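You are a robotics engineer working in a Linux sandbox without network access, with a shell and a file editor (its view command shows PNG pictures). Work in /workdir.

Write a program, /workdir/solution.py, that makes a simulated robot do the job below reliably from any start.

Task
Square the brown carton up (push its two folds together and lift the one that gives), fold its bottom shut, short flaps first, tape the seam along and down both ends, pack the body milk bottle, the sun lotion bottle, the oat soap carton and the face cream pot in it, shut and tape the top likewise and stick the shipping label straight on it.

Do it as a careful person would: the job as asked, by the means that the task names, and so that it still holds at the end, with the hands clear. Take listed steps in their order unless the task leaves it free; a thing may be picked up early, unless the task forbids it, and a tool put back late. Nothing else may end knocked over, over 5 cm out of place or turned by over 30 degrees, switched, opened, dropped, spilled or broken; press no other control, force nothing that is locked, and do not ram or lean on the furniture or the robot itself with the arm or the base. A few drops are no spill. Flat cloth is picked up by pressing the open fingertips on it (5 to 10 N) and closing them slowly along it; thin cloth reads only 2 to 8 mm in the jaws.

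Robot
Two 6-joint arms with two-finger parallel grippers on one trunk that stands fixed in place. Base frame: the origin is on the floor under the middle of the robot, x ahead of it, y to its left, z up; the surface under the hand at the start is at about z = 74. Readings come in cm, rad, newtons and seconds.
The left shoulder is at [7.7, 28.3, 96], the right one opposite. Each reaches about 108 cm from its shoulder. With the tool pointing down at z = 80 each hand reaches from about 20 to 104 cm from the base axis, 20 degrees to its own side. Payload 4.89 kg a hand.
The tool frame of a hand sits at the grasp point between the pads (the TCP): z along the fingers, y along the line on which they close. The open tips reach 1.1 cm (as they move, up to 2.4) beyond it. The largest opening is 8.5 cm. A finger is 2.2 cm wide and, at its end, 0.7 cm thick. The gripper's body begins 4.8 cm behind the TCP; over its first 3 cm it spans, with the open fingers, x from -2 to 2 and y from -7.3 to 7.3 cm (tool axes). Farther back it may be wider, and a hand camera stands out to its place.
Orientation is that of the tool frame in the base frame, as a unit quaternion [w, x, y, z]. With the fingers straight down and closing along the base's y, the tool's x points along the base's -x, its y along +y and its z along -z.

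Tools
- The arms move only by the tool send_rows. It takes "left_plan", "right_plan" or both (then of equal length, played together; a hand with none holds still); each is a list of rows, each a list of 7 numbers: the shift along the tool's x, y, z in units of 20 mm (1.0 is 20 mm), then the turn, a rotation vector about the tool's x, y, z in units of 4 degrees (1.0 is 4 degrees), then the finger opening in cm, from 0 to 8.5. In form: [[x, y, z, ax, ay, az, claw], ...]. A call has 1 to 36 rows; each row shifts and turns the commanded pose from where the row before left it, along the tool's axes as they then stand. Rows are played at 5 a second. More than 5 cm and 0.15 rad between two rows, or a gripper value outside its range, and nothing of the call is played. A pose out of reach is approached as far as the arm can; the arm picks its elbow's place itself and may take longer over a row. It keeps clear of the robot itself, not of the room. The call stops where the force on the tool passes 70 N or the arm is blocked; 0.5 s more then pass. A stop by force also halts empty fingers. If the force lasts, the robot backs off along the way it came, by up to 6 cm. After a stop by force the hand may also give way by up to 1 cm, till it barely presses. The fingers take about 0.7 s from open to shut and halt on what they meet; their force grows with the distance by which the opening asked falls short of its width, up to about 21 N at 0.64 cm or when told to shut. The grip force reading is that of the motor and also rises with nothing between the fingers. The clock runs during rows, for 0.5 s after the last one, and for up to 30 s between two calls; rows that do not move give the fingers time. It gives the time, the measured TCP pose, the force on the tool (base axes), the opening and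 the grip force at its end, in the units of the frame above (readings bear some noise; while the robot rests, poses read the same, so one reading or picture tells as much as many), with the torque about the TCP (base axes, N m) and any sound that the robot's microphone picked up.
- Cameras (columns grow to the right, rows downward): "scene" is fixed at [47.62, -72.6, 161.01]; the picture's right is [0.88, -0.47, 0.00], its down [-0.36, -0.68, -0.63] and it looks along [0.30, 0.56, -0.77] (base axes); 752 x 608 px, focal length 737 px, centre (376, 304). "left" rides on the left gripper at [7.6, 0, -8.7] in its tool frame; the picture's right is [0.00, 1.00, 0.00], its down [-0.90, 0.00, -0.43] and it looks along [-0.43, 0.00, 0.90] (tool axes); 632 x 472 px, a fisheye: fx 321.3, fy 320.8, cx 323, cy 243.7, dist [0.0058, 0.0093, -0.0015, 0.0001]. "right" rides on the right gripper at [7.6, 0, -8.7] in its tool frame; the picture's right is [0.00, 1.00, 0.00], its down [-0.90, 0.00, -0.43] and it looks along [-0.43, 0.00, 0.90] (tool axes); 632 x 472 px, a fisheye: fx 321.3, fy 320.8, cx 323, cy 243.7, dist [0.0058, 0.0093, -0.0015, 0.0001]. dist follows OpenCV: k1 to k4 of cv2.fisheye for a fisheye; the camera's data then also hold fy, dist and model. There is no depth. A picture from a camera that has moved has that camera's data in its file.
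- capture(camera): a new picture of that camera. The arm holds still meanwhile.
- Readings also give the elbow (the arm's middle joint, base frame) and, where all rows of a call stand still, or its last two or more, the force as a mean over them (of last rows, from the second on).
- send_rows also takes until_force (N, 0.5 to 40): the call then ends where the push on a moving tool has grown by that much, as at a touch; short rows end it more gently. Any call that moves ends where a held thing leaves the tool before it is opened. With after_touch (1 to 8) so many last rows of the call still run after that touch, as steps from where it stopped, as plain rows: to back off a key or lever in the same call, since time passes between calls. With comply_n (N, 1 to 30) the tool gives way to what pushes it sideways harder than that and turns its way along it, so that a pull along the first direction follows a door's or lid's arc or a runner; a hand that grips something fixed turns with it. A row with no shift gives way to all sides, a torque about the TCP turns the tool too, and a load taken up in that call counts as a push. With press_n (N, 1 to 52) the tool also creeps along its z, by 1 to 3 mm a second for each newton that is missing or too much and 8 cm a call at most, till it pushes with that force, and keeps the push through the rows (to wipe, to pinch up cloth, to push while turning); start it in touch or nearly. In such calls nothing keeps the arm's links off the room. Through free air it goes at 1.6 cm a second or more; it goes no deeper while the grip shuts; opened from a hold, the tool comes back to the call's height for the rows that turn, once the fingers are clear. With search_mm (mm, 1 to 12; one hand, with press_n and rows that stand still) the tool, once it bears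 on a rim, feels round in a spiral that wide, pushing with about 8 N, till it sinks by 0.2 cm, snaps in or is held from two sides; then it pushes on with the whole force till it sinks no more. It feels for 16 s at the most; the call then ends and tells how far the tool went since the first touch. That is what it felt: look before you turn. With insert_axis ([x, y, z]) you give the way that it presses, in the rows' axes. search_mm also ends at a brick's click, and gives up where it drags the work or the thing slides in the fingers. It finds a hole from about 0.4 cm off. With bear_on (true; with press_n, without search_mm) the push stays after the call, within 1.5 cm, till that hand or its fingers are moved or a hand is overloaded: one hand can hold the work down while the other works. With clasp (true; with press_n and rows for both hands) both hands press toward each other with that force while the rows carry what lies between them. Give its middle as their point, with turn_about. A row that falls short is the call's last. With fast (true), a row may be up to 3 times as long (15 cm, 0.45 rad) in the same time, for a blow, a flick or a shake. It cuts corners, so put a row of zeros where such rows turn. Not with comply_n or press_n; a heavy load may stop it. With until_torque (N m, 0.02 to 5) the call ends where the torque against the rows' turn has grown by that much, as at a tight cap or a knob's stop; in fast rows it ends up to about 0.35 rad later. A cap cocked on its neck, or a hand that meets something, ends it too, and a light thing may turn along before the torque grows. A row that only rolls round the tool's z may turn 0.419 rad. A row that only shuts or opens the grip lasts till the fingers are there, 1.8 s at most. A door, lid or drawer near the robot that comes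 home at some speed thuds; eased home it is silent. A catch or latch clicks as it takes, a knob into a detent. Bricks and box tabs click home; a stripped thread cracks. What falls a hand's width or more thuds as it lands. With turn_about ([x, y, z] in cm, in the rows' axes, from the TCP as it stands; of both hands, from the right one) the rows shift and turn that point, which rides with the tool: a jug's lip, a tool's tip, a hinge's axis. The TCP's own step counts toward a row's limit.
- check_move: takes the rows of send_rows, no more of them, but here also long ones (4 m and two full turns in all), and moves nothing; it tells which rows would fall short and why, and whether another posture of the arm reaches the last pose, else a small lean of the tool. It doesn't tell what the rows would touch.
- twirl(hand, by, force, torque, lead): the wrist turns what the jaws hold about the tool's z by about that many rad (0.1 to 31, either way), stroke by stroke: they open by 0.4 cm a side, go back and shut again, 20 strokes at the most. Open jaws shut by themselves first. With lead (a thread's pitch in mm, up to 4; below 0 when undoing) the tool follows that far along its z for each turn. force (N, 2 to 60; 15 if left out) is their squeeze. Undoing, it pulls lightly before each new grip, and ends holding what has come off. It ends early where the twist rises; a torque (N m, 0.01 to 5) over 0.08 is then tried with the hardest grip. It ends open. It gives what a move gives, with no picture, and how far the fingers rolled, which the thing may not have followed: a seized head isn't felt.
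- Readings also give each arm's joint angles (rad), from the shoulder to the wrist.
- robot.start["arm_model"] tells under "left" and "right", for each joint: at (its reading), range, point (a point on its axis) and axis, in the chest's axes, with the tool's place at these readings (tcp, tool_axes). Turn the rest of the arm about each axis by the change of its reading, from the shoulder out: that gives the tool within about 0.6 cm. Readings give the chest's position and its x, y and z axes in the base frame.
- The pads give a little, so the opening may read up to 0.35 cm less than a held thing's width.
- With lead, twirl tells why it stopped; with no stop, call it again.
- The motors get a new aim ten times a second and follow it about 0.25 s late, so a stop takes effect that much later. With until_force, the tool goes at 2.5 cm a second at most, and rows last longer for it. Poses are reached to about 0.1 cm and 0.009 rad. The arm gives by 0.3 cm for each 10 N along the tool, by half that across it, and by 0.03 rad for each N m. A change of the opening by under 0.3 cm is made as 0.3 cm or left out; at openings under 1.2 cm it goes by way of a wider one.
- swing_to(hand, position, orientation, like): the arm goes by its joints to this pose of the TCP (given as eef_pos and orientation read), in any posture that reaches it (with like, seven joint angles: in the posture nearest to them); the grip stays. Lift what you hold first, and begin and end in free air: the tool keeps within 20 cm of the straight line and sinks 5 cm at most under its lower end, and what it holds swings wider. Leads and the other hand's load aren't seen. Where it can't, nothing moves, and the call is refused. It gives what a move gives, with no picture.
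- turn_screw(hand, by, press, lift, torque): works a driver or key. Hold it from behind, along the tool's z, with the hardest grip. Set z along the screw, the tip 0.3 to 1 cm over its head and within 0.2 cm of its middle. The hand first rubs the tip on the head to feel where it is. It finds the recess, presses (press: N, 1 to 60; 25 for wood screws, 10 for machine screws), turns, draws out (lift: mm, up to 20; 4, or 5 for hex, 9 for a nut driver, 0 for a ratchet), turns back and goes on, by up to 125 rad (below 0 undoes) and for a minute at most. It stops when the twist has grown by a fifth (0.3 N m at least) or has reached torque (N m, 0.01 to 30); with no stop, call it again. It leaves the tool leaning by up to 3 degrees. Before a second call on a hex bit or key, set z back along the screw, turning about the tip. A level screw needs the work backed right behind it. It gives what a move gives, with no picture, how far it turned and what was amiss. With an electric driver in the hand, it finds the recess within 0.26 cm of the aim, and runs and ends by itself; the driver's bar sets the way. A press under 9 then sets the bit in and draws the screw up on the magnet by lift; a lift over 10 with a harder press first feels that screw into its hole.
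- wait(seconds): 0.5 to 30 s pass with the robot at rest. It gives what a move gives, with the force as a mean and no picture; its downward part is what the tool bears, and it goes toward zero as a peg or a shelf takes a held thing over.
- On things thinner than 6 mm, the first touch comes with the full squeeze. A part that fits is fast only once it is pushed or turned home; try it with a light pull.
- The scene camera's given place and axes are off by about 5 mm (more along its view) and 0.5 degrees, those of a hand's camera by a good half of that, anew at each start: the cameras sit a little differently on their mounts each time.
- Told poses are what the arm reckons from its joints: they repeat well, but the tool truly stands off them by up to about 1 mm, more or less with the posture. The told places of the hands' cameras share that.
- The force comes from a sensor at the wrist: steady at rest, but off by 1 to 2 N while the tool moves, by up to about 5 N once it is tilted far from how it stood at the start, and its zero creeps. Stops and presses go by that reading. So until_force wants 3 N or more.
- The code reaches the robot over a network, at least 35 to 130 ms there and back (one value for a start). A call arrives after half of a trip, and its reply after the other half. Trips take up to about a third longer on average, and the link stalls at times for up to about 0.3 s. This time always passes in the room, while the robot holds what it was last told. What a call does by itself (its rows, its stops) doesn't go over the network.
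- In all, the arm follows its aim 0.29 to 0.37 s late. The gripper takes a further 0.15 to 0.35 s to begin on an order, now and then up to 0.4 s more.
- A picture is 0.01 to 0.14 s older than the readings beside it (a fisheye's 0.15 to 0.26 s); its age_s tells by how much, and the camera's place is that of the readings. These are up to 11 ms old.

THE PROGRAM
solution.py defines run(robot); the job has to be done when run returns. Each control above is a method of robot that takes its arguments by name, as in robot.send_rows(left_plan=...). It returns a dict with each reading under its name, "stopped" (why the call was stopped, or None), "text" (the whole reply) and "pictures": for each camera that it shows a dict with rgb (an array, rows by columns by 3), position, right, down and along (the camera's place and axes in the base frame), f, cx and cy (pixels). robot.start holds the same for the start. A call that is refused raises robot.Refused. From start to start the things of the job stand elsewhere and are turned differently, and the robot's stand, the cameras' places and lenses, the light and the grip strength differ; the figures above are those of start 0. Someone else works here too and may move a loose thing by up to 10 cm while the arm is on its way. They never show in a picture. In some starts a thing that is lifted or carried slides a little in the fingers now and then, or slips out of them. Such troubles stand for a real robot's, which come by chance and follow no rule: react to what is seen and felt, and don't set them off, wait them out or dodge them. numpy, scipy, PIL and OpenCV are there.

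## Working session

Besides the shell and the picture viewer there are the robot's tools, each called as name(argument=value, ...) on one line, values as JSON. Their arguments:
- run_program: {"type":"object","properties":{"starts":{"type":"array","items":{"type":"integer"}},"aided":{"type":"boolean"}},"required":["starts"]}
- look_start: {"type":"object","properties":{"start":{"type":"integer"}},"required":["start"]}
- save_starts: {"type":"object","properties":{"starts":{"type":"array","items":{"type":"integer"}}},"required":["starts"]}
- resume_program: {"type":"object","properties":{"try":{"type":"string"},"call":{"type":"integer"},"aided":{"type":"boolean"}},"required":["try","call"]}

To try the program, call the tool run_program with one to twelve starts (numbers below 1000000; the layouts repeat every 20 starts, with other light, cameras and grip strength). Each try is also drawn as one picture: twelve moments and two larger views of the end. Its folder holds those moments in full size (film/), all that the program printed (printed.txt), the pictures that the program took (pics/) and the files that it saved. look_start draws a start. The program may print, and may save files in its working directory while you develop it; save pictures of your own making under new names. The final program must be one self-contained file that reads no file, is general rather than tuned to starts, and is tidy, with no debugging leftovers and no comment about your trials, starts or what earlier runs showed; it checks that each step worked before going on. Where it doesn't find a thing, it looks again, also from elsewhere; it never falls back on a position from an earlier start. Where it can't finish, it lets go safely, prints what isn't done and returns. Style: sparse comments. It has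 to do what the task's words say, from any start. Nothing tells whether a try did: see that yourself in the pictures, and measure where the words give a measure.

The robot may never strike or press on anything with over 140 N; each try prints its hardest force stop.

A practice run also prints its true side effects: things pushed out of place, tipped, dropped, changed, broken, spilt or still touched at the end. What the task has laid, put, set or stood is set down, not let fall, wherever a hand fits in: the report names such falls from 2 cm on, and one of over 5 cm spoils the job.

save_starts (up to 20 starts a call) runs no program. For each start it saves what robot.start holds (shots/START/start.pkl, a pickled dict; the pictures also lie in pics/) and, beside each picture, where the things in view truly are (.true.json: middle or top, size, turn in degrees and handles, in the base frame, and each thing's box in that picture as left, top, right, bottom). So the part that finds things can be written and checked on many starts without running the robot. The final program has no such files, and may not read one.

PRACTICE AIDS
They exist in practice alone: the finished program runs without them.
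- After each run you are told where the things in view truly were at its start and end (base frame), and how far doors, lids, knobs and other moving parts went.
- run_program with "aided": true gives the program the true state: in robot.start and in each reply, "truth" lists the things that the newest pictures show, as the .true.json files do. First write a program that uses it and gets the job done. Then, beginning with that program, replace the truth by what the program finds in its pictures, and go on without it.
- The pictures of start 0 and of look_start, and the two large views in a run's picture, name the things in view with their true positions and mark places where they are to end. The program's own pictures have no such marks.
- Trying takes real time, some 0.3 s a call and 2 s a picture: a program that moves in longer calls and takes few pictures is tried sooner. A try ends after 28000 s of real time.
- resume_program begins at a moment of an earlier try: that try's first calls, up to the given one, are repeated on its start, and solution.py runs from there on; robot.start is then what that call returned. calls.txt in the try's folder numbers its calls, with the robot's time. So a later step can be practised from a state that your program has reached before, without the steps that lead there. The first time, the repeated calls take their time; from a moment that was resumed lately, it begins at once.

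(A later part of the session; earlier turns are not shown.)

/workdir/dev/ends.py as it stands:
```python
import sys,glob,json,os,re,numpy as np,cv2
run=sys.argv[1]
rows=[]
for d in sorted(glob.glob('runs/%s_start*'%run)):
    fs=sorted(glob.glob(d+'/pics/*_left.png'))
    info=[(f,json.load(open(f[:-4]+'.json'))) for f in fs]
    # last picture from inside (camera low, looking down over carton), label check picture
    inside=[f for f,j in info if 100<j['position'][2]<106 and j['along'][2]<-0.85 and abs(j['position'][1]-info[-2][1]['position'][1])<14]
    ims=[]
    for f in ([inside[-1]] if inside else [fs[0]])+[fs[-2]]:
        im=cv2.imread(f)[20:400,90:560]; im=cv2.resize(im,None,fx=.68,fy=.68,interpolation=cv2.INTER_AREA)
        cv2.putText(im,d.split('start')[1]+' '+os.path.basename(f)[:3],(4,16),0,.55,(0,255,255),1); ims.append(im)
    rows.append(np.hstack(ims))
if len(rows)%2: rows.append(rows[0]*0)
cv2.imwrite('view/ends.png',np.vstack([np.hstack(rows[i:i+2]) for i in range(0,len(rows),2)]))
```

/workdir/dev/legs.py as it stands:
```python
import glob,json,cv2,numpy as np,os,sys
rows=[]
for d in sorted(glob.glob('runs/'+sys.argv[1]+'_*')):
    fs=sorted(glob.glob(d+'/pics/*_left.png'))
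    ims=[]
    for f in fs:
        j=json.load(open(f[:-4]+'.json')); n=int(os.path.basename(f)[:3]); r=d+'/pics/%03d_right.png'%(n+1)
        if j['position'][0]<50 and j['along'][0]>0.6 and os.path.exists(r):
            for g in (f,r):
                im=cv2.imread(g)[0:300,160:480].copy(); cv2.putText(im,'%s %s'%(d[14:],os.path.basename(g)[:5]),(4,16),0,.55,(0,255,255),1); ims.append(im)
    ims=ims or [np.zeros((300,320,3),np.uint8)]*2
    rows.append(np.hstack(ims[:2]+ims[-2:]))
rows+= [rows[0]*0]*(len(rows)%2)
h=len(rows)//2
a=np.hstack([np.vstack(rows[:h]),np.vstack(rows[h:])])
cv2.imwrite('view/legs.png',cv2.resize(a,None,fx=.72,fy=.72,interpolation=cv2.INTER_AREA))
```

View /workdir/view/m.png

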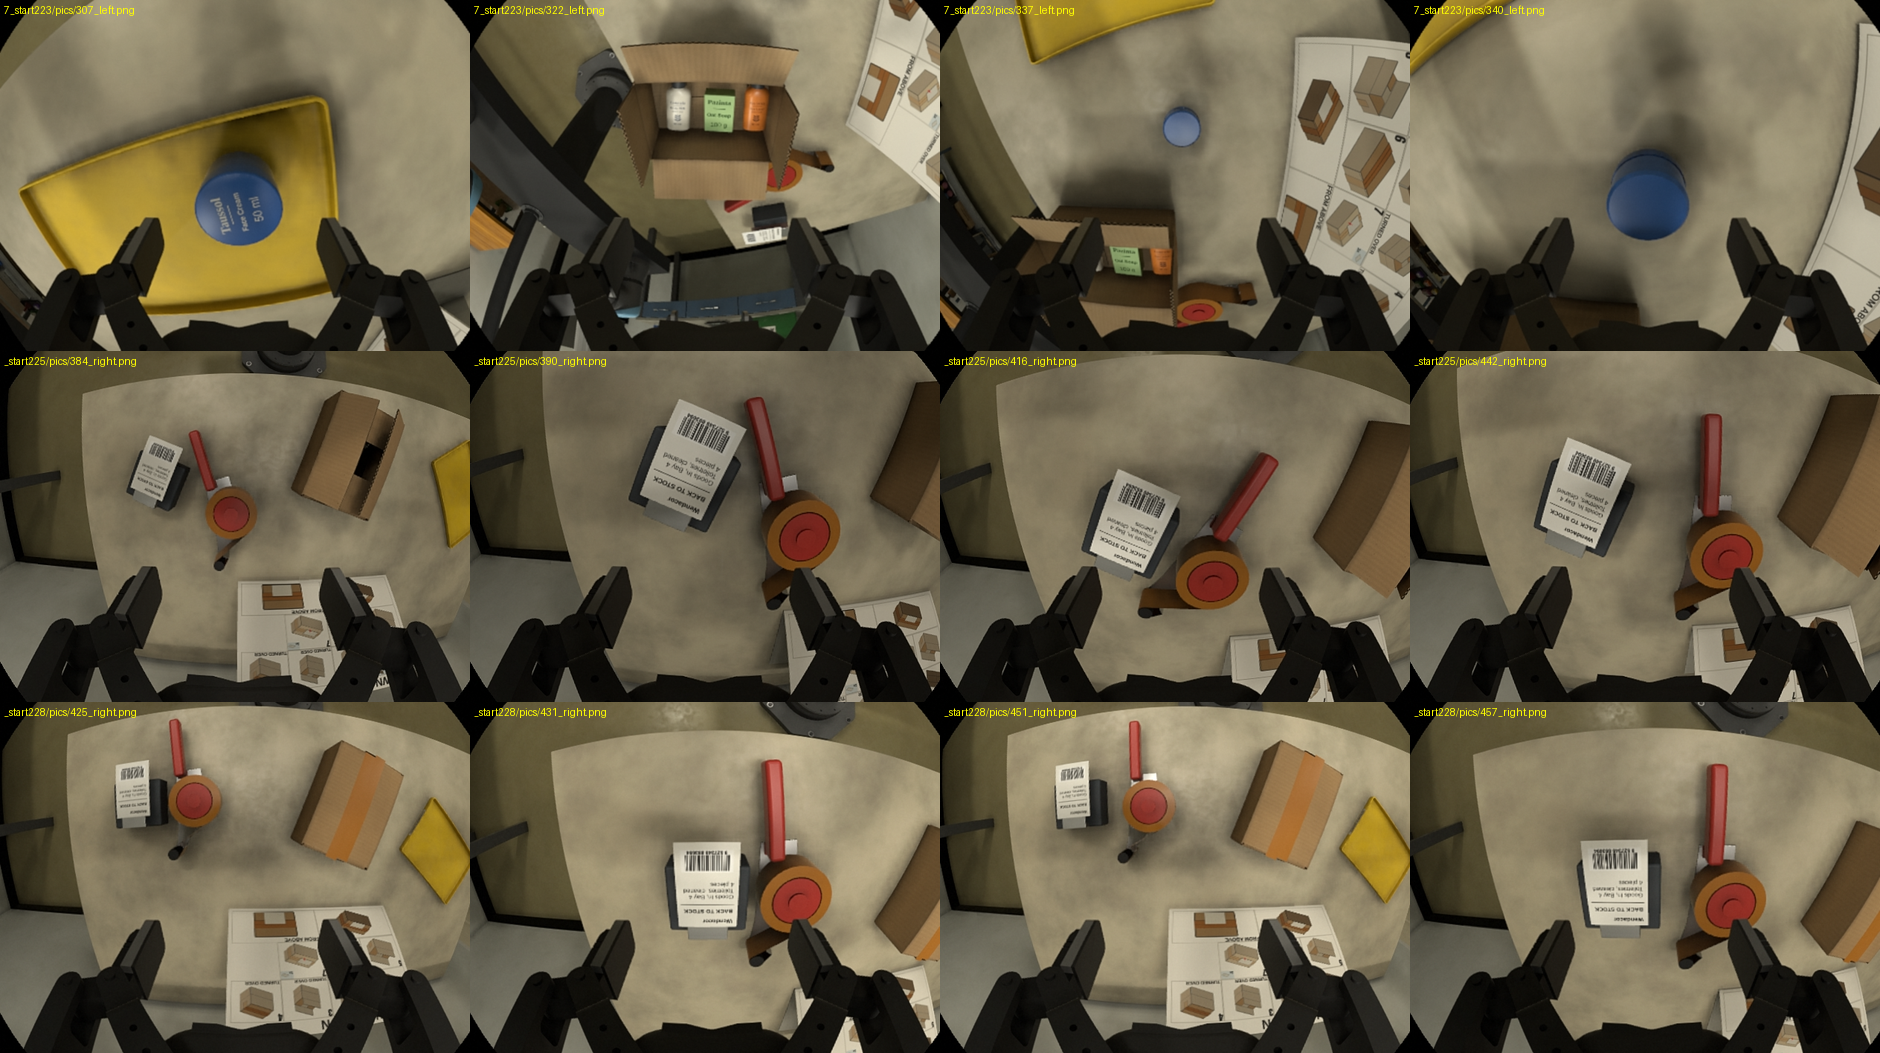

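run_program(starts=[230,231,232,233,234,235,236,237,238,239])

```text
start 230: the program ran to its end; ended at 1109 s after 509 calls; force stops 0; side effects: none; picture: runs/058_start230/film.png
truly, at the start (base frame, cm): brown carton middle [74.5, 9.0, 74.2], turned -75.0 degrees; body milk bottle middle [87.5, 38.8, 75.7], turned -98.0 degrees; brown carton inside top [70.2, 7.8, 81.8], turned -75.0 degrees; sun lotion bottle middle [86.3, 30.5, 75.7], turned -98.0 degrees; oat soap carton middle [73.6, 40.9, 75.9], turned -98.0 degrees; face cream pot middle [72.4, 32.6, 76.4], turned -98.0 degrees; shipping label middle [77.4, -46.7, 81.5], turned -119.0 degrees; brown carton back bottom flap middle [69.9, -7.8, 75.1], turned to 0.0 degrees (shut 90.0, open 0.0); brown carton right bottom flap middle [71.2, -11.1, 74.4], turned to -0.0 degrees (shut 90.0, open 0.0); brown carton front bottom flap middle [66.0, 6.6, 74.2], turned to 0.0 degrees (shut 90.0, open 0.0); yellow kit tray middle [80.4, 35.6, 74.9], turned -98.0 degrees; brown carton left bottom flap middle [65.4, 10.1, 74.8], turned to 0.0 degrees (shut 90.0, open 0.0); brown carton back wall middle [78.5, -5.5, 75.1], turned to 178.0 degrees (shut 90.0, open 0.0); brown carton right wall middle [79.4, -8.9, 74.4], turned to 2.0 degrees (shut 90.0, open 0.0); brown carton left wall middle [73.6, 12.4, 74.8], turned to 2.0 degrees (shut 90.0, open 0.0); red tape gun middle [77.5, -30.4, 76.9], turned 0.0 degrees
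truly, at the end (base frame, cm): brown carton middle [66.7, -6.8, 79.2], turned 160.0 degrees; shipping label middle [68.2, -2.4, 84.5], turned -110.0 degrees; brown carton back top flap middle [70.1, 4.3, 84.3], turned to 90.2 degrees (shut 90.0, open 0.0); brown carton front top flap middle [68.0, -3.2, 84.3], turned to 90.2 degrees (shut 90.0, open 0.0); brown carton left top flap middle [75.9, -2.2, 83.9], turned to 89.9 degrees (shut 90.0, open 0.0); brown carton right top flap middle [62.2, 3.3, 83.9], turned to 89.9 degrees (shut 90.0, open 0.0); brown carton back wall middle [71.5, 7.8, 79.2], turned to 92.5 degrees (shut 90.0, open 0.0); red tape gun middle [78.3, -29.8, 76.9], turned -1.0 degrees; brown carton left wall middle [79.6, -3.4, 79.2], turned to 87.5 degrees (shut 90.0, open 0.0); brown carton right wall middle [58.6, 4.5, 79.2], turned to 87.5 degrees (shut 90.0, open 0.0)
truly, parts that move: brown carton back bottom flap turns from 90 (shut) to 0 (open) degrees: 0 at the start, 0 to 90.4 on the way, 90 at the end; brown carton right bottom flap turns from 90 (shut) to 0 (open) degrees: -0 at the start, -0.3 to 150.3 on the way, 89.7 at the end; brown carton front bottom flap turns from 90 (shut) to 0 (open) degrees: 0 at the start, 0 to 90.3 on the way, 90 at the end; brown carton left bottom flap turns from 90 (shut) to 0 (open) degrees: 0 at the start, -0.2 to 150.2 on the way, 89.7 at the end; brown carton back wall turns from 90 (shut) to 0 (open) degrees: 178 at the start, 45 to 178 on the way, 92.5 at the end; brown carton right wall turns from 90 (shut) to 0 (open) degrees: 2 at the start, 2 to 135 on the way, 87.5 at the end; brown carton left wall turns from 90 (shut) to 0 (open) degrees: 2 at the start, 2 to 135 on the way, 87.5 at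 the end; brown carton left top flap turns from 90 (shut) to 0 (open) degrees: 0 at the start, 0 to 146.1 on the way, 89.9 at the end
Trying again: the tape gun has turned in the fingers
Trying again: the thing slipped out of the fingers
The carton is packed, taped and labelled.

start 231: the program ran to its end; ended at 914 s after 419 calls; force stops 0; side effects: none; picture: runs/058_start231/film.png
truly, at the start (base frame, cm): brown carton middle [64.4, 2.9, 74.2], turned -17.0 degrees; body milk bottle middle [72.9, 33.1, 75.7], turned 118.0 degrees; brown carton inside top [63.1, -1.4, 81.8], turned -17.0 degrees; sun lotion bottle middle [68.9, 40.6, 75.7], turned 118.0 degrees; oat soap carton middle [85.3, 39.7, 75.9], turned 118.0 degrees; face cream pot middle [81.3, 47.2, 76.4], turned 118.0 degrees; shipping label middle [64.6, -43.8, 81.5], turned -111.0 degrees; brown carton left bottom flap middle [58.6, -4.2, 74.8], turned to 0.0 degrees (shut 90.0, open 0.0); brown carton front bottom flap middle [61.8, -5.6, 74.2], turned to 0.0 degrees (shut 90.0, open 0.0); brown carton left wall middle [61.0, 3.9, 74.8], turned to 2.0 degrees (shut 90.0, open 0.0); brown carton back bottom flap middle [76.2, -9.9, 75.1], turned to 0.0 degrees (shut 90.0, open 0.0); red tape gun middle [75.4, -24.7, 76.9], turned 21.0 degrees; brown carton back wall middle [78.7, -1.4, 75.1], turned to 178.0 degrees (shut 90.0, open 0.0); brown carton left top flap middle [63.4, 12.1, 74.8], turned to 0.0 degrees (shut 90.0, open 0.0); brown carton front top flap middle [66.9, 11.4, 74.2], turned to 0.0 degrees (shut 90.0, open 0.0); yellow kit tray middle [76.7, 39.9, 74.9], turned 118.0 degrees
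truly, at the end (base frame, cm): brown carton middle [58.8, -7.6, 79.2], turned 159.0 degrees; shipping label middle [60.5, -3.1, 84.5], turned -111.0 degrees; brown carton left top flap middle [68.1, -3.0, 83.9], turned to 90.0 degrees (shut 90.0, open 0.0); brown carton back top flap middle [62.3, 3.5, 84.3], turned to 90.3 degrees (shut 90.0, open 0.0); brown carton front top flap middle [60.2, -4.0, 84.3], turned to 90.3 degrees (shut 90.0, open 0.0); red tape gun middle [75.4, -24.5, 76.9], turned 21.0 degrees; brown carton back wall middle [63.6, 7.0, 79.2], turned to 92.6 degrees (shut 90.0, open 0.0); brown carton left wall middle [71.7, -4.2, 79.2], turned to 87.4 degrees (shut 90.0, open 0.0); brown carton right top flap middle [54.4, 2.5, 83.9], turned to 90.0 degrees (shut 90.0, open 0.0)
truly, parts that move: brown carton left bottom flap turns from 90 (shut) to 0 (open) degrees: 0 at the start, -0.4 to 149.6 on the way, 89.7 at the end; brown carton front bottom flap turns from 90 (shut) to 0 (open) degrees: 0 at the start, 0 to 90.3 on the way, 90 at the end; brown carton left wall turns from 90 (shut) to 0 (open) degrees: 2 at the start, 2 to 135 on the way, 87.4 at the end; brown carton back bottom flap turns from 90 (shut) to 0 (open) degrees: 0 at the start, 0 to 90.3 on the way, 90 at the end; brown carton back wall turns from 90 (shut) to 0 (open) degrees: 178 at the start, 45 to 178 on the way, 92.6 at the end; brown carton left top flap turns from 90 (shut) to 0 (open) degrees: 0 at the start, 0 to 148.5 on the way, 90 at the end; brown carton front top flap turns from 90 (shut) to 0 (open) degrees: 0 at the start, -106.5 to 90.3 on the way, 90.3 at the end; brown carton back top flap turns from 90 (shut) to 0 (open) degrees: 0 at the start, -105.1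 to 90.3 on the way, 90.3 at the end
The carton is packed, taped and labelled.

start 232: the program ran to its end; ended at 866 s after 416 calls; force stops 0; side effects: none; picture: runs/058_start232/film.png
truly, at the start (base frame, cm): brown carton middle [68.0, 2.2, 74.2], turned -66.0 degrees; body milk bottle middle [74.5, 43.0, 75.7], turned 27.0 degrees; brown carton inside top [63.9, 0.4, 81.8], turned -66.0 degrees; sun lotion bottle middle [82.0, 46.8, 75.7], turned 27.0 degrees; oat soap carton middle [80.9, 30.5, 75.9], turned 27.0 degrees; face cream pot middle [88.4, 34.3, 76.4], turned 27.0 degrees; shipping label middle [69.8, -46.6, 81.5], turned -110.0 degrees; brown carton back bottom flap middle [66.0, -15.1, 75.1], turned to 0.0 degrees (shut 90.0, open 0.0); brown carton back wall middle [74.1, -11.5, 75.1], turned to 178.0 degrees (shut 90.0, open 0.0); brown carton front bottom flap middle [59.9, -1.4, 74.2], turned to 0.0 degrees (shut 90.0, open 0.0); brown carton left bottom flap middle [58.8, 2.0, 74.8], turned to 0.0 degrees (shut 90.0, open 0.0); brown carton left wall middle [66.6, 5.4, 74.8], turned to 2.0 degrees (shut 90.0, open 0.0); brown carton back top flap middle [82.2, -7.9, 75.1], turned to 0.0 degrees (shut 90.0, open 0.0); red tape gun middle [79.6, -28.5, 76.9], turned -2.0 degrees; brown carton front top flap middle [76.1, 5.8, 74.2], turned to 0.0 degrees (shut 90.0, open 0.0); brown carton left top flap middle [74.3, 8.9, 74.8], turned to 0.0 degrees (shut 90.0, open 0.0)
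truly, at the end (base frame, cm): brown carton middle [62.0, -6.8, 79.2], turned 161.0 degrees; shipping label middle [63.7, -2.6, 84.5], turned -111.0 degrees; brown carton back top flap middle [65.4, 4.2, 84.3], turned to 90.3 degrees (shut 90.0, open 0.0); brown carton left top flap middle [71.2, -2.1, 83.9], turned to 90.0 degrees (shut 90.0, open 0.0); brown carton front top flap middle [63.2, -3.2, 84.3], turned to 90.3 degrees (shut 90.0, open 0.0); brown carton back wall middle [66.6, 7.8, 79.2], turned to 91.9 degrees (shut 90.0, open 0.0); brown carton right top flap middle [57.4, 3.0, 83.9], turned to 90.8 degrees (shut 90.0, open 0.0); red tape gun middle [79.7, -28.1, 76.9], turned -1.0 degrees; brown carton left wall middle [74.9, -3.2, 79.2], turned to 88.1 degrees (shut 90.0, open 0.0)
truly, parts that move: brown carton back bottom flap turns from 90 (shut) to 0 (open) degrees: 0 at the start, 0 to 90.3 on the way, 90 at the end; brown carton back wall turns from 90 (shut) to 0 (open) degrees: 178 at the start, 45 to 178 on the way, 91.9 at the end; brown carton front bottom flap turns from 90 (shut) to 0 (open) degrees: 0 at the start, 0 to 90.3 on the way, 90 at the end; brown carton left bottom flap turns from 90 (shut) to 0 (open) degrees: 0 at the start, 0 to 148.8 on the way, 89.7 at the end; brown carton left wall turns from 90 (shut) to 0 (open) degrees: 2 at the start, 2 to 135 on the way, 88.1 at the end; brown carton back top flap turns from 90 (shut) to 0 (open) degrees: 0 at the start, -105.6 to 90.3 on the way, 90.3 at the end; brown carton front top flap turns from 90 (shut) to 0 (open) degrees: 0 at the start, -105.7 to 90.3 on the way, 90.3 at the end; brown carton left top flap turns from 90 (shut) to 0 (open) degrees: 0 at the start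, 0 to 146.5 on the way, 90 at the end
The carton is packed, taped and labelled.

start 233: the program ran to its end; ended at 865 s after 420 calls; force stops 0; side effects: none; picture: runs/058_start233/film.png
truly, at the start (base frame, cm): brown carton middle [70.2, 7.3, 74.2], turned -111.0 degrees; body milk bottle middle [71.8, 36.1, 75.7], turned -152.0 degrees; brown carton inside top [66.0, 8.9, 81.8], turned -111.0 degrees; sun lotion bottle middle [64.4, 32.2, 75.7], turned -152.0 degrees; oat soap carton middle [65.2, 48.5, 75.9], turned -152.0 degrees; face cream pot middle [57.8, 44.6, 76.4], turned -152.0 degrees; shipping label middle [66.9, -48.3, 81.5], turned -92.0 degrees; brown carton back bottom flap middle [56.6, -3.6, 75.1], turned to 0.0 degrees (shut 90.0, open 0.0); brown carton right bottom flap middle [55.7, -7.0, 74.4], turned to -0.0 degrees (shut 90.0, open 0.0); brown carton back wall middle [64.9, -6.7, 75.1], turned to 178.0 degrees (shut 90.0, open 0.0); yellow kit tray middle [65.0, 39.9, 74.9], turned -152.0 degrees; brown carton back top flap middle [73.2, -9.8, 75.1], turned to 0.0 degrees (shut 90.0, open 0.0); brown carton front bottom flap middle [61.9, 10.5, 74.2], turned to 0.0 degrees (shut 90.0, open 0.0); red tape gun middle [64.7, -30.6, 76.9], turned -6.0 degrees; brown carton left bottom flap middle [63.5, 13.6, 74.8], turned to 0.0 degrees (shut 90.0, open 0.0); brown carton left wall middle [71.4, 10.6, 74.8], turned to 2.0 degrees (shut 90.0, open 0.0)
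truly, at the end (base frame, cm): brown carton middle [59.0, -6.8, 79.2], turned 161.0 degrees; shipping label middle [60.3, -3.1, 84.5], turned -110.0 degrees; brown carton back top flap middle [62.2, 4.3, 84.3], turned to 90.1 degrees (shut 90.0, open 0.0); brown carton left top flap middle [68.1, -2.0, 83.9], turned to 90.0 degrees (shut 90.0, open 0.0); brown carton front top flap middle [60.3, -3.1, 84.3], turned to 90.3 degrees (shut 90.0, open 0.0); brown carton back wall middle [63.5, 8.0, 79.2], turned to 92.5 degrees (shut 90.0, open 0.0); red tape gun middle [65.0, -30.4, 76.9], turned -3.0 degrees; brown carton right top flap middle [54.3, 3.2, 83.9], turned to 90.0 degrees (shut 90.0, open 0.0); brown carton left wall middle [71.8, -3.1, 79.2], turned to 87.5 degrees (shut 90.0, open 0.0)
truly, parts that move: brown carton back bottom flap turns from 90 (shut) to 0 (open) degrees: 0 at the start, 0 to 90.3 on the way, 90 at the end; brown carton right bottom flap turns from 90 (shut) to 0 (open) degrees: -0 at the start, -0 to 150.4 on the way, 89.7 at the end; brown carton back wall turns from 90 (shut) to 0 (open) degrees: 178 at the start, 45 to 178 on the way, 92.5 at the end; brown carton back top flap turns from 90 (shut) to 0 (open) degrees: 0 at the start, -105.3 to 90.3 on the way, 90.1 at the end; brown carton front bottom flap turns from 90 (shut) to 0 (open) degrees: 0 at the start, 0 to 90.3 on the way, 90 at the end; brown carton left bottom flap turns from 90 (shut) to 0 (open) degrees: 0 at the start, -0.2 to 148.7 on the way, 89.7 at the end; brown carton left wall turns from 90 (shut) to 0 (open) degrees: 2 at the start, 2 to 135 on the way, 87.5 at the end; brown carton left top flap turns from 90 (shut) to 0 (open) degrees: 0 at the start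, 0 to 146.7 on the way, 90 at the end
The carton is packed, taped and labelled.

start 234: the program ran to its end; ended at 897 s after 411 calls; force stops 0; side effects: none; picture: runs/058_start234/film.png
truly, at the start (base frame, cm): brown carton middle [62.6, 3.7, 74.2], turned -127.0 degrees; body milk bottle middle [64.3, 30.5, 75.7], turned 81.0 degrees; brown carton inside top [59.0, 6.4, 81.8], turned -127.0 degrees; sun lotion bottle middle [65.6, 38.8, 75.7], turned 81.0 degrees; oat soap carton middle [78.2, 28.3, 75.9], turned 81.0 degrees; face cream pot middle [79.5, 36.6, 76.4], turned 81.0 degrees; shipping label middle [63.9, -44.1, 81.5], turned -127.0 degrees; brown carton back top flap middle [60.8, -13.6, 75.1], turned to 0.0 degrees (shut 90.0, open 0.0); brown carton back wall middle [53.6, -8.3, 75.1], turned to 178.0 degrees (shut 90.0, open 0.0); yellow kit tray middle [71.4, 33.6, 74.9], turned 81.0 degrees; brown carton right top flap middle [58.4, -16.2, 74.4], turned to -0.0 degrees (shut 90.0, open 0.0); brown carton right wall middle [51.5, -11.2, 74.4], turned to 2.0 degrees (shut 90.0, open 0.0); brown carton front top flap middle [69.7, -1.6, 74.2], turned to 0.0 degrees (shut 90.0, open 0.0); brown carton back bottom flap middle [46.5, -3.1, 75.1], turned to 0.0 degrees (shut 90.0, open 0.0); brown carton left top flap middle [71.5, 1.5, 74.8], turned to 0.0 degrees (shut 90.0, open 0.0); brown carton left wall middle [64.7, 6.5, 74.8], turned to 2.0 degrees (shut 90.0, open 0.0)
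truly, at the end (base frame, cm): brown carton middle [57.9, -6.6, 79.2], turned 160.0 degrees; shipping label middle [59.7, -2.1, 84.5], turned -110.0 degrees; brown carton back top flap middle [61.2, 4.4, 84.3], turned to 90.3 degrees (shut 90.0, open 0.0); brown carton left top flap middle [67.1, -2.0, 83.9], turned to 90.0 degrees (shut 90.0, open 0.0); brown carton front top flap middle [59.2, -3.0, 84.3], turned to 90.3 degrees (shut 90.0, open 0.0); red tape gun middle [65.1, -27.0, 76.9], turned -9.0 degrees; brown carton right top flap middle [53.4, 3.4, 83.9], turned to 90.0 degrees (shut 90.0, open 0.0); brown carton back wall middle [62.6, 8.0, 79.2], turned to 92.5 degrees (shut 90.0, open 0.0); brown carton left wall middle [70.7, -3.1, 79.2], turned to 87.5 degrees (shut 90.0, open 0.0)
truly, parts that move: brown carton back top flap turns from 90 (shut) to 0 (open) degrees: 0 at the start, -104.9 to 90.3 on the way, 90.3 at the end; brown carton back wall turns from 90 (shut) to 0 (open) degrees: 178 at the start, 45 to 178 on the way, 92.5 at the end; brown carton right top flap turns from 90 (shut) to 0 (open) degrees: -0 at the start, -0 to 147 on the way, 90 at the end; brown carton right wall turns from 90 (shut) to 0 (open) degrees: 2 at the start, 2 to 135 on the way, 87.5 at the end; brown carton front top flap turns from 90 (shut) to 0 (open) degrees: 0 at the start, -105.9 to 90.3 on the way, 90.3 at the end; brown carton back bottom flap turns from 90 (shut) to 0 (open) degrees: 0 at the start, 0 to 90.3 on the way, 90 at the end; brown carton left top flap turns from 90 (shut) to 0 (open) degrees: 0 at the start, 0 to 147.1 on the way, 90 at the end; brown carton left wall turns from 90 (shut) to 0 (open) degrees: 2 at the start, 2 to 135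 on the way, 87.5 at the end
The carton is packed, taped and labelled.

start 235: the program ran to its end; ended at 896 s after 409 calls; force stops 0; side effects: none; picture: runs/058_start235/film.png
truly, at the start (base frame, cm): brown carton middle [68.7, 20.7, 74.2], turned -86.0 degrees; body milk bottle middle [74.7, 42.4, 75.7], turned -179.0 degrees; brown carton inside top [64.3, 20.4, 81.8], turned -86.0 degrees; sun lotion bottle middle [66.3, 42.2, 75.7], turned -179.0 degrees; oat soap carton middle [74.5, 56.4, 75.9], turned -179.0 degrees; face cream pot middle [66.1, 56.3, 76.4], turned -179.0 degrees; shipping label middle [61.3, -32.3, 81.5], turned -108.0 degrees; brown carton right bottom flap middle [61.5, 1.6, 74.4], turned to -0.0 degrees (shut 90.0, open 0.0); brown carton back bottom flap middle [60.8, 5.1, 75.1], turned to 0.0 degrees (shut 90.0, open 0.0); brown carton right wall middle [69.9, 2.2, 74.4], turned to 2.0 degrees (shut 90.0, open 0.0); brown carton back wall middle [69.7, 5.7, 75.1], turned to 178.0 degrees (shut 90.0, open 0.0); yellow kit tray middle [70.4, 48.8, 74.9], turned -179.0 degrees; red tape gun middle [74.5, -11.4, 76.9], turned -7.0 degrees; brown carton back top flap middle [78.6, 6.3, 75.1], turned to 0.0 degrees (shut 90.0, open 0.0); brown carton front bottom flap middle [59.9, 20.1, 74.2], turned to 0.0 degrees (shut 90.0, open 0.0); brown carton left bottom flap middle [60.0, 23.6, 74.8], turned to 0.0 degrees (shut 90.0, open 0.0)
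truly, at the end (base frame, cm): brown carton middle [57.4, 1.8, 79.2], turned 158.0 degrees; shipping label middle [59.1, 6.0, 84.5], turned -112.0 degrees; brown carton back top flap middle [61.0, 12.7, 84.3], turned to 90.3 degrees (shut 90.0, open 0.0); brown carton left top flap middle [66.7, 6.2, 83.9], turned to 90.0 degrees (shut 90.0, open 0.0); brown carton front top flap middle [58.8, 5.3, 84.3], turned to 90.3 degrees (shut 90.0, open 0.0); brown carton right top flap middle [53.1, 11.9, 83.9], turned to 90.0 degrees (shut 90.0, open 0.0); brown carton back wall middle [62.4, 16.3, 79.2], turned to 92.6 degrees (shut 90.0, open 0.0); brown carton left wall middle [70.3, 4.9, 79.2], turned to 87.4 degrees (shut 90.0, open 0.0); label feeder middle [63.6, -33.1, 77.7], turned -108.0 degrees; red tape gun middle [74.7, -11.1, 76.9], turned -7.0 degrees
truly, parts that move: brown carton right bottom flap turns from 90 (shut) to 0 (open) degrees: -0 at the start, -0.4 to 149.8 on the way, 89.7 at the end; brown carton back bottom flap turns from 90 (shut) to 0 (open) degrees: 0 at the start, 0 to 90.3 on the way, 90 at the end; brown carton right wall turns from 90 (shut) to 0 (open) degrees: 2 at the start, 2 to 135 on the way, 87.4 at the end; brown carton back wall turns from 90 (shut) to 0 (open) degrees: 178 at the start, 45 to 178 on the way, 92.6 at the end; brown carton back top flap turns from 90 (shut) to 0 (open) degrees: 0 at the start, -107.9 to 90.3 on the way, 90.3 at the end; brown carton front bottom flap turns from 90 (shut) to 0 (open) degrees: 0 at the start, 0 to 90.4 on the way, 90 at the end; brown carton left bottom flap turns from 90 (shut) to 0 (open) degrees: 0 at the start, 0 to 150.4 on the way, 89.7 at the end; brown carton left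 wall turns from 90 (shut) to 0 (open) degrees: 2 at the start, 2 to 135 on the way, 87.4 at the end
The carton is packed, taped and labelled.

start 236: the program ran to its end; ended at 877 s after 420 calls; force stops 0; side effects: none; picture: runs/058_start236/film.png
truly, at the start (base frame, cm): brown carton middle [58.9, 8.6, 74.2], turned -12.0 degrees; body milk bottle middle [50.2, 44.4, 75.7], turned -1.0 degrees; brown carton inside top [57.9, 4.2, 81.8], turned -12.0 degrees; sun lotion bottle middle [58.6, 44.3, 75.7], turned -1.0 degrees; oat soap carton middle [49.9, 30.4, 75.9], turned -1.0 degrees; face cream pot middle [58.3, 30.2, 76.4], turned -1.0 degrees; shipping label middle [56.8, -47.2, 81.5], turned -120.0 degrees; brown carton left bottom flap middle [53.6, 1.0, 74.8], turned to 0.0 degrees (shut 90.0, open 0.0); brown carton front bottom flap middle [57.0, -0.1, 74.2], turned to 0.0 degrees (shut 90.0, open 0.0); red tape gun middle [67.2, -24.4, 76.9], turned -22.0 degrees; brown carton back bottom flap middle [71.6, -3.3, 75.1], turned to 0.0 degrees (shut 90.0, open 0.0); yellow kit tray middle [54.3, 37.8, 74.9], turned -1.0 degrees; brown carton left wall middle [55.4, 9.3, 74.8], turned to 2.0 degrees (shut 90.0, open 0.0); brown carton back wall middle [73.5, 5.4, 75.1], turned to 178.0 degrees (shut 90.0, open 0.0); brown carton left top flap middle [57.2, 17.6, 74.8], turned to 0.0 degrees (shut 90.0, open 0.0); brown carton front top flap middle [60.8, 17.3, 74.2], turned to 0.0 degrees (shut 90.0, open 0.0)
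truly, at the end (base frame, cm): brown carton middle [57.0, -6.8, 79.2], turned 159.0 degrees; shipping label middle [58.7, -2.5, 84.5], turned -112.0 degrees; brown carton back top flap middle [60.5, 4.2, 84.3], turned to 90.3 degrees (shut 90.0, open 0.0); brown carton left top flap middle [66.3, -2.3, 83.9], turned to 90.0 degrees (shut 90.0, open 0.0); brown carton front top flap middle [58.4, -3.2, 84.3], turned to 90.3 degrees (shut 90.0, open 0.0); red tape gun middle [67.3, -24.0, 76.9], turned -20.0 degrees; brown carton back wall middle [61.9, 7.8, 79.2], turned to 92.5 degrees (shut 90.0, open 0.0); brown carton right top flap middle [52.6, 3.2, 83.9], turned to 90.0 degrees (shut 90.0, open 0.0); brown carton left wall middle [69.9, -3.5, 79.2], turned to 87.5 degrees (shut 90.0, open 0.0)
truly, parts that move: brown carton left bottom flap turns from 90 (shut) to 0 (open) degrees: 0 at the start, -0.2 to 150.1 on the way, 89.7 at the end; brown carton front bottom flap turns from 90 (shut) to 0 (open) degrees: 0 at the start, 0 to 90.3 on the way, 90 at the end; brown carton back bottom flap turns from 90 (shut) to 0 (open) degrees: 0 at the start, 0 to 90.3 on the way, 90 at the end; brown carton left wall turns from 90 (shut) to 0 (open) degrees: 2 at the start, 2 to 135 on the way, 87.5 at the end; brown carton back wall turns from 90 (shut) to 0 (open) degrees: 178 at the start, 45 to 178 on the way, 92.5 at the end; brown carton left top flap turns from 90 (shut) to 0 (open) degrees: 0 at the start, 0 to 146.9 on the way, 90 at the end; brown carton front top flap turns from 90 (shut) to 0 (open) degrees: 0 at the start, -105.4 to 90.3 on the way, 90.3 at the end; brown carton back top flap turns from 90 (shut) to 0 (open) degrees: 0 at the start,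 -105.1 to 90.3 on the way, 90.3 at the end
The carton is packed, taped and labelled.

start 237: the program ran to its end; ended at 900 s after 418 calls; force stops 0; side effects: none; picture: runs/058_start237/film.png
truly, at the start (base frame, cm): brown carton middle [66.0, 16.7, 74.2], turned 9.0 degrees; body milk bottle middle [86.6, 52.1, 75.7], turned -89.0 degrees; brown carton inside top [66.7, 12.3, 81.8], turned 9.0 degrees; sun lotion bottle middle [86.7, 43.7, 75.7], turned -89.0 degrees; oat soap carton middle [72.6, 52.0, 75.9], turned -89.0 degrees; face cream pot middle [72.7, 43.6, 76.4], turned -89.0 degrees; shipping label middle [65.8, -34.5, 81.5], turned -102.0 degrees; brown carton left bottom flap middle [63.8, 7.8, 74.8], turned to 0.0 degrees (shut 90.0, open 0.0); red tape gun middle [72.0, -15.5, 76.9], turned -5.0 degrees; brown carton front bottom flap middle [67.4, 8.0, 74.2], turned to 0.0 degrees (shut 90.0, open 0.0); brown carton left wall middle [62.5, 16.2, 74.8], turned to 2.0 degrees (shut 90.0, open 0.0); brown carton left top flap middle [61.2, 24.6, 74.8], turned to 0.0 degrees (shut 90.0, open 0.0); brown carton front top flap middle [64.7, 25.5, 74.2], turned to 0.0 degrees (shut 90.0, open 0.0); yellow kit tray middle [80.1, 47.9, 74.9], turned -89.0 degrees; label feeder middle [68.2, -35.0, 77.7], turned -102.0 degrees; brown carton back bottom flap middle [82.2, 10.2, 75.1], turned to 0.0 degrees (shut 90.0, open 0.0)
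truly, at the end (base frame, cm): brown carton middle [57.4, -3.6, 79.2], turned 159.0 degrees; shipping label middle [59.3, 0.7, 84.5], turned -111.0 degrees; brown carton back top flap middle [60.9, 7.4, 84.3], turned to 90.3 degrees (shut 90.0, open 0.0); brown carton left top flap middle [66.7, 0.9, 83.9], turned to 90.0 degrees (shut 90.0, open 0.0); brown carton back wall middle [62.2, 11.0, 79.2], turned to 92.5 degrees (shut 90.0, open 0.0); red tape gun middle [72.0, -15.7, 76.9], turned -4.0 degrees; brown carton right top flap middle [53.0, 6.4, 83.8], turned to 91.1 degrees (shut 90.0, open 0.0); brown carton front top flap middle [58.7, -0.1, 84.3], turned to 90.3 degrees (shut 90.0, open 0.0); label feeder middle [68.2, -35.0, 77.7], turned -102.0 degrees; brown carton left wall middle [70.3, -0.3, 79.2], turned to 87.5 degrees (shut 90.0, open 0.0)
truly, parts that move: brown carton left bottom flap turns from 90 (shut) to 0 (open) degrees: 0 at the start, -0.5 to 151.5 on the way, 89.7 at the end; brown carton front bottom flap turns from 90 (shut) to 0 (open) degrees: 0 at the start, 0 to 90.4 on the way, 90 at the end; brown carton left wall turns from 90 (shut) to 0 (open) degrees: 2 at the start, 2 to 135 on the way, 87.5 at the end; brown carton left top flap turns from 90 (shut) to 0 (open) degrees: 0 at the start, 0 to 146.7 on the way, 90 at the end; brown carton front top flap turns from 90 (shut) to 0 (open) degrees: 0 at the start, -105.8 to 90.4 on the way, 90.3 at the end; brown carton back bottom flap turns from 90 (shut) to 0 (open) degrees: 0 at the start, 0 to 90.4 on the way, 90 at the end; brown carton back wall turns from 90 (shut) to 0 (open) degrees: 178 at the start, 45 to 178 on the way, 92.5 at the end; brown carton back top flap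 turns from 90 (shut) to 0 (open) degrees: 0 at the start, -106.3 to 90.3 on the way, 90.3 at the end
The carton is packed, taped and labelled.

start 238: the program ran to its end; ended at 857 s after 411 calls; force stops 0; side effects: none; picture: runs/058_start238/film.png
truly, at the start (base frame, cm): brown carton middle [54.8, 6.2, 74.2], turned -90.0 degrees; body milk bottle middle [53.1, 27.9, 75.7], turned 111.0 degrees; brown carton inside top [50.3, 6.2, 81.8], turned -90.0 degrees; sun lotion bottle middle [50.1, 35.7, 75.7], turned 111.0 degrees; oat soap carton middle [66.2, 32.9, 75.9], turned 111.0 degrees; face cream pot middle [63.2, 40.7, 76.4], turned 111.0 degrees; shipping label middle [56.3, -44.0, 81.5], turned -90.0 degrees; brown carton back top flap middle [63.7, -8.8, 75.1], turned to 0.0 degrees (shut 90.0, open 0.0); red tape gun middle [56.8, -29.4, 76.9], turned 0.0 degrees; brown carton back wall middle [54.8, -8.8, 75.1], turned to 178.0 degrees (shut 90.0, open 0.0); yellow kit tray middle [57.7, 34.1, 74.9], turned 111.0 degrees; brown carton right bottom flap middle [46.3, -12.3, 74.4], turned to -0.0 degrees (shut 90.0, open 0.0); brown carton back bottom flap middle [45.9, -8.8, 75.1], turned to 0.0 degrees (shut 90.0, open 0.0); brown carton front top flap middle [63.7, 6.2, 74.2], turned to 0.0 degrees (shut 90.0, open 0.0); label feeder middle [58.8, -44.0, 77.7], turned -90.0 degrees; leaflet middle [94.8, -4.0, 87.3], turned -90.0 degrees
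truly, at the end (base frame, cm): brown carton middle [57.5, -6.7, 79.2], turned 159.0 degrees; shipping label middle [59.0, -2.8, 84.5], turned -115.0 degrees; brown carton back top flap middle [61.1, 4.2, 84.3], turned to 90.2 degrees (shut 90.0, open 0.0); brown carton left top flap middle [66.8, -2.3, 83.9], turned to 90.0 degrees (shut 90.0, open 0.0); brown carton front top flap middle [58.9, -3.2, 84.3], turned to 90.3 degrees (shut 90.0, open 0.0); brown carton right top flap middle [53.2, 3.3, 83.9], turned to 90.0 degrees (shut 90.0, open 0.0); brown carton back wall middle [62.5, 7.8, 79.2], turned to 92.6 degrees (shut 90.0, open 0.0); red tape gun middle [56.7, -29.4, 76.9], turned -1.0 degrees; brown carton left wall middle [70.4, -3.5, 79.2], turned to 87.4 degrees (shut 90.0, open 0.0)
truly, parts that move: brown carton back top flap turns from 90 (shut) to 0 (open) degrees: 0 at the start, -105.8 to 90.3 on the way, 90.2 at the end; brown carton back wall turns from 90 (shut) to 0 (open) degrees: 178 at the start, 45 to 178 on the way, 92.6 at the end; brown carton right bottom flap turns from 90 (shut) to 0 (open) degrees: -0 at the start, -0.5 to 150.8 on the way, 89.7 at the end; brown carton back bottom flap turns from 90 (shut) to 0 (open) degrees: 0 at the start, 0 to 90.3 on the way, 90 at the end; brown carton front top flap turns from 90 (shut) to 0 (open) degrees: 0 at the start, -105 to 90.3 on the way, 90.3 at the end; brown carton left wall turns from 90 (shut) to 0 (open) degrees: 2 at the start, 2 to 135 on the way, 87.4 at the end; brown carton left bottom flap turns from 90 (shut) to 0 (open) degrees: 0 at the start, 0 to 150.6 on the way, 89.7 at the end; brown carton front bottom flap turns from 90 (shut) to 0 (open) degrees: 0 at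 the start, 0 to 90.4 on the way, 90 at the end
The carton is packed, taped and labelled.

start 239: the program ran to its end; ended at 879 s after 414 calls; force stops 0; side effects: none; picture: runs/058_start239/film.png
truly, at the start (base frame, cm): brown carton middle [54.8, 6.2, 74.2], turned -90.0 degrees; body milk bottle middle [60.8, 31.9, 75.7], turned 95.0 degrees; brown carton inside top [50.3, 6.2, 81.8], turned -90.0 degrees; sun lotion bottle middle [60.1, 40.3, 75.7], turned 95.0 degrees; oat soap carton middle [74.8, 33.2, 75.9], turned 95.0 degrees; face cream pot middle [74.1, 41.6, 76.4], turned 95.0 degrees; shipping label middle [56.3, -44.0, 81.5], turned -90.0 degrees; brown carton back wall middle [54.8, -8.8, 75.1], turned to 178.0 degrees (shut 90.0, open 0.0); brown carton back top flap middle [63.7, -8.8, 75.1], turned to 0.0 degrees (shut 90.0, open 0.0); brown carton right wall middle [54.8, -12.3, 74.4], turned to 2.0 degrees (shut 90.0, open 0.0); brown carton back bottom flap middle [45.9, -8.8, 75.1], turned to 0.0 degrees (shut 90.0, open 0.0); yellow kit tray middle [67.0, 36.7, 74.9], turned 95.0 degrees; brown carton right top flap middle [63.3, -12.3, 74.4], turned to -0.0 degrees (shut 90.0, open 0.0); brown carton right bottom flap middle [46.3, -12.3, 74.4], turned to -0.0 degrees (shut 90.0, open 0.0); brown carton left wall middle [54.8, 9.7, 74.8], turned to 2.0 degrees (shut 90.0, open 0.0); brown carton front top flap middle [63.7, 6.2, 74.2], turned to 0.0 degrees (shut 90.0, open 0.0)
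truly, at the end (base frame, cm): brown carton middle [57.5, -7.4, 79.2], turned 158.0 degrees; shipping label middle [59.3, -3.1, 84.5], turned -112.0 degrees; brown carton left top flap middle [66.8, -3.0, 83.9], turned to 89.9 degrees (shut 90.0, open 0.0); brown carton back top flap middle [61.2, 3.5, 84.3], turned to 90.2 degrees (shut 90.0, open 0.0); brown carton front top flap middle [58.9, -3.9, 84.3], turned to 90.3 degrees (shut 90.0, open 0.0); brown carton right top flap middle [53.2, 2.7, 83.9], turned to 90.0 degrees (shut 90.0, open 0.0); brown carton back wall middle [62.6, 7.1, 79.2], turned to 92.5 degrees (shut 90.0, open 0.0); red tape gun middle [58.0, -29.3, 76.9], turned 0.0 degrees; brown carton left wall middle [70.4, -4.3, 79.2], turned to 87.5 degrees (shut 90.0, open 0.0)
truly, parts that move: brown carton back wall turns from 90 (shut) to 0 (open) degrees: 178 at the start, 45 to 178 on the way, 92.5 at the end; brown carton back top flap turns from 90 (shut) to 0 (open) degrees: 0 at the start, -104.9 to 90.3 on the way, 90.2 at the end; brown carton right wall turns from 90 (shut) to 0 (open) degrees: 2 at the start, 2 to 135 on the way, 87.5 at the end; brown carton back bottom flap turns from 90 (shut) to 0 (open) degrees: 0 at the start, 0 to 90.4 on the way, 90 at the end; brown carton right top flap turns from 90 (shut) to 0 (open) degrees: -0 at the start, -0 to 148.2 on the way, 90 at the end; brown carton right bottom flap turns from 90 (shut) to 0 (open) degrees: -0 at the start, -0.7 to 149.8 on the way, 89.7 at the end; brown carton left wall turns from 90 (shut) to 0 (open) degrees: 2 at the start, 2 to 135 on the way, 87.5 at the end; brown carton front top flap turns from 90 (shut) to 0 (open) degrees: 0 at the start, -107.1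 to 90.3 on the way, 90.3 at the end
The carton is packed, taped and labelled.
```

```bash
cd /workdir && python3 dev/ends.py 058 && python3 dev/legs.py 058 && cat dev/labels.py
```

```text
import sys,glob,json,cv2,pickle,os
for f in sorted(glob.glob('/workdir/src/*.py')): exec(compile(open(f).read(),f,'exec'))
np.set_printoptions(precision=2, suppress=True, linewidth=200)
def pic(f):
    j=json.load(open(f[:-4]+'.json')); j['rgb']=cv2.imread(f)[...,::-1].copy(); return j
def meas(st,hand):
    w,x,y,z=st[hand+'_orientation']; return np.array(st[hand+'_eef_pos'],float),Rotation.from_quat([x,y,z,w]).as_matrix()
def one(run):
    s=int(run.split('start')[1]); st=pickle.load(open('/workdir/shots/%d/start.pkl'%s,'rb')); M={}; Wh={}
    for hand in HANDS:
        p,a=meas(st,hand); v0=View(st['pictures'][hand]); v=View(pic(sorted(glob.glob(run+'/pics/*_%s.png'%hand))[1]),(0,0,0),v0.white)
        M[hand]=mount_error(v,v0,v.eye+v.axes@v0.axes.T@(p-v0.eye),v.axes@v0.axes.T@a); Wh[hand]=v0.white
    fs=[f for f in sorted(glob.glob(run+'/pics/*.png')) if 'scene' not in f]
    V=lambda f:(lambda h:View(pic(f),M[h],Wh[h]))(f[:-4].split('_')[-1])
    k=[i for i in range(len(fs)-1) if 'right' in fs[i] and 'right' in fs[i-1] and 'left' in fs[i+1]][-1]
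    views=[V(fs[k-2]),V(fs[k-1])]; mid=(views[0].eye+views[1].eye)/2
    pose,sh=fit([Patch(v,spot(mid,5),28,'card tape',240) for v in views],lambda v:[placed(p,v) for p in standing(LOW_RIM,90,90,90,90)],[(mid[0],mid[1],160)],(1,1,4))
    c,d=spot(pose),heading(pose[2]); n=np.cross(d,Z); top=LOW_RIM+CARD/2; aim=c+LABEL_ACROSS*n+top*Z; pinch=aim+4.7*d+(3.8-5.8*cosd(20))*n
    def hanging(values):
        paper = block(np.linspace(-10.4, 1, 5), (-2.0, 5.8), [0])
        paper[:, 2] = -0.015 * paper[:, 0] ** 2
        plane = np.array([d, n * cosd(28) - Z * sind(28), Z * cosd(28) + n * sind(28)])
        return [pinch + 4.5 * Z + (paper @ turn(Z, values[2]).T + vec(*values[:2], 0)) @ plane]
    v1,v2=V(fs[k+1]),V(fs[k+2])
    values, share = fit([Patch(v1, aim + 3 * Z, 12, "white")], hanging, list(itertools.product((-1, 0, 1), (-1, 0, 1), range(-20, 21, 5))), (0.4, 0.4, 3))
    stuck, sh2 = fit([Patch(v2, aim, 12, "white")], lambda pose: [placed(block((-5.7, 5.7), (-3.8, 3.8), [top]), pose)], [(aim[0], aim[1], pose[2])], (0.5, 0.5, 3))
    print(s,pose,'%.2f'%sh,'hang',values,'%.2f'%share,'stuck',vec((spot(stuck)-aim)@d,(spot(stuck)-aim)@n,stuck[2]-pose[2]),'%.2f'%sh2)
    im=v1.lens['rgb'][...,::-1].copy(); cv2.polylines(im,[cv2.convexHull(v1.pixels(hanging(values)[0]).round().astype(np.int32))],True,(0,0,255))
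    cv2.putText(im,str(s),(200,150),0,.6,(0,255,255),1)
    return im[130:330,190:450]
ims=[one(r) for r in sorted(sum((glob.glob('runs/%s_start*'%a) for a in sys.argv[1:]),[])) if not r.endswith('216')]
while len(ims)%5: ims.append(ims[0]*0)
cv2.imwrite('view/labels.png',cv2.resize(np.vstack([np.hstack(ims[i:i+5]) for i in range(0,len(ims),5)]),None,fx=1.4,fy=1.4))
```

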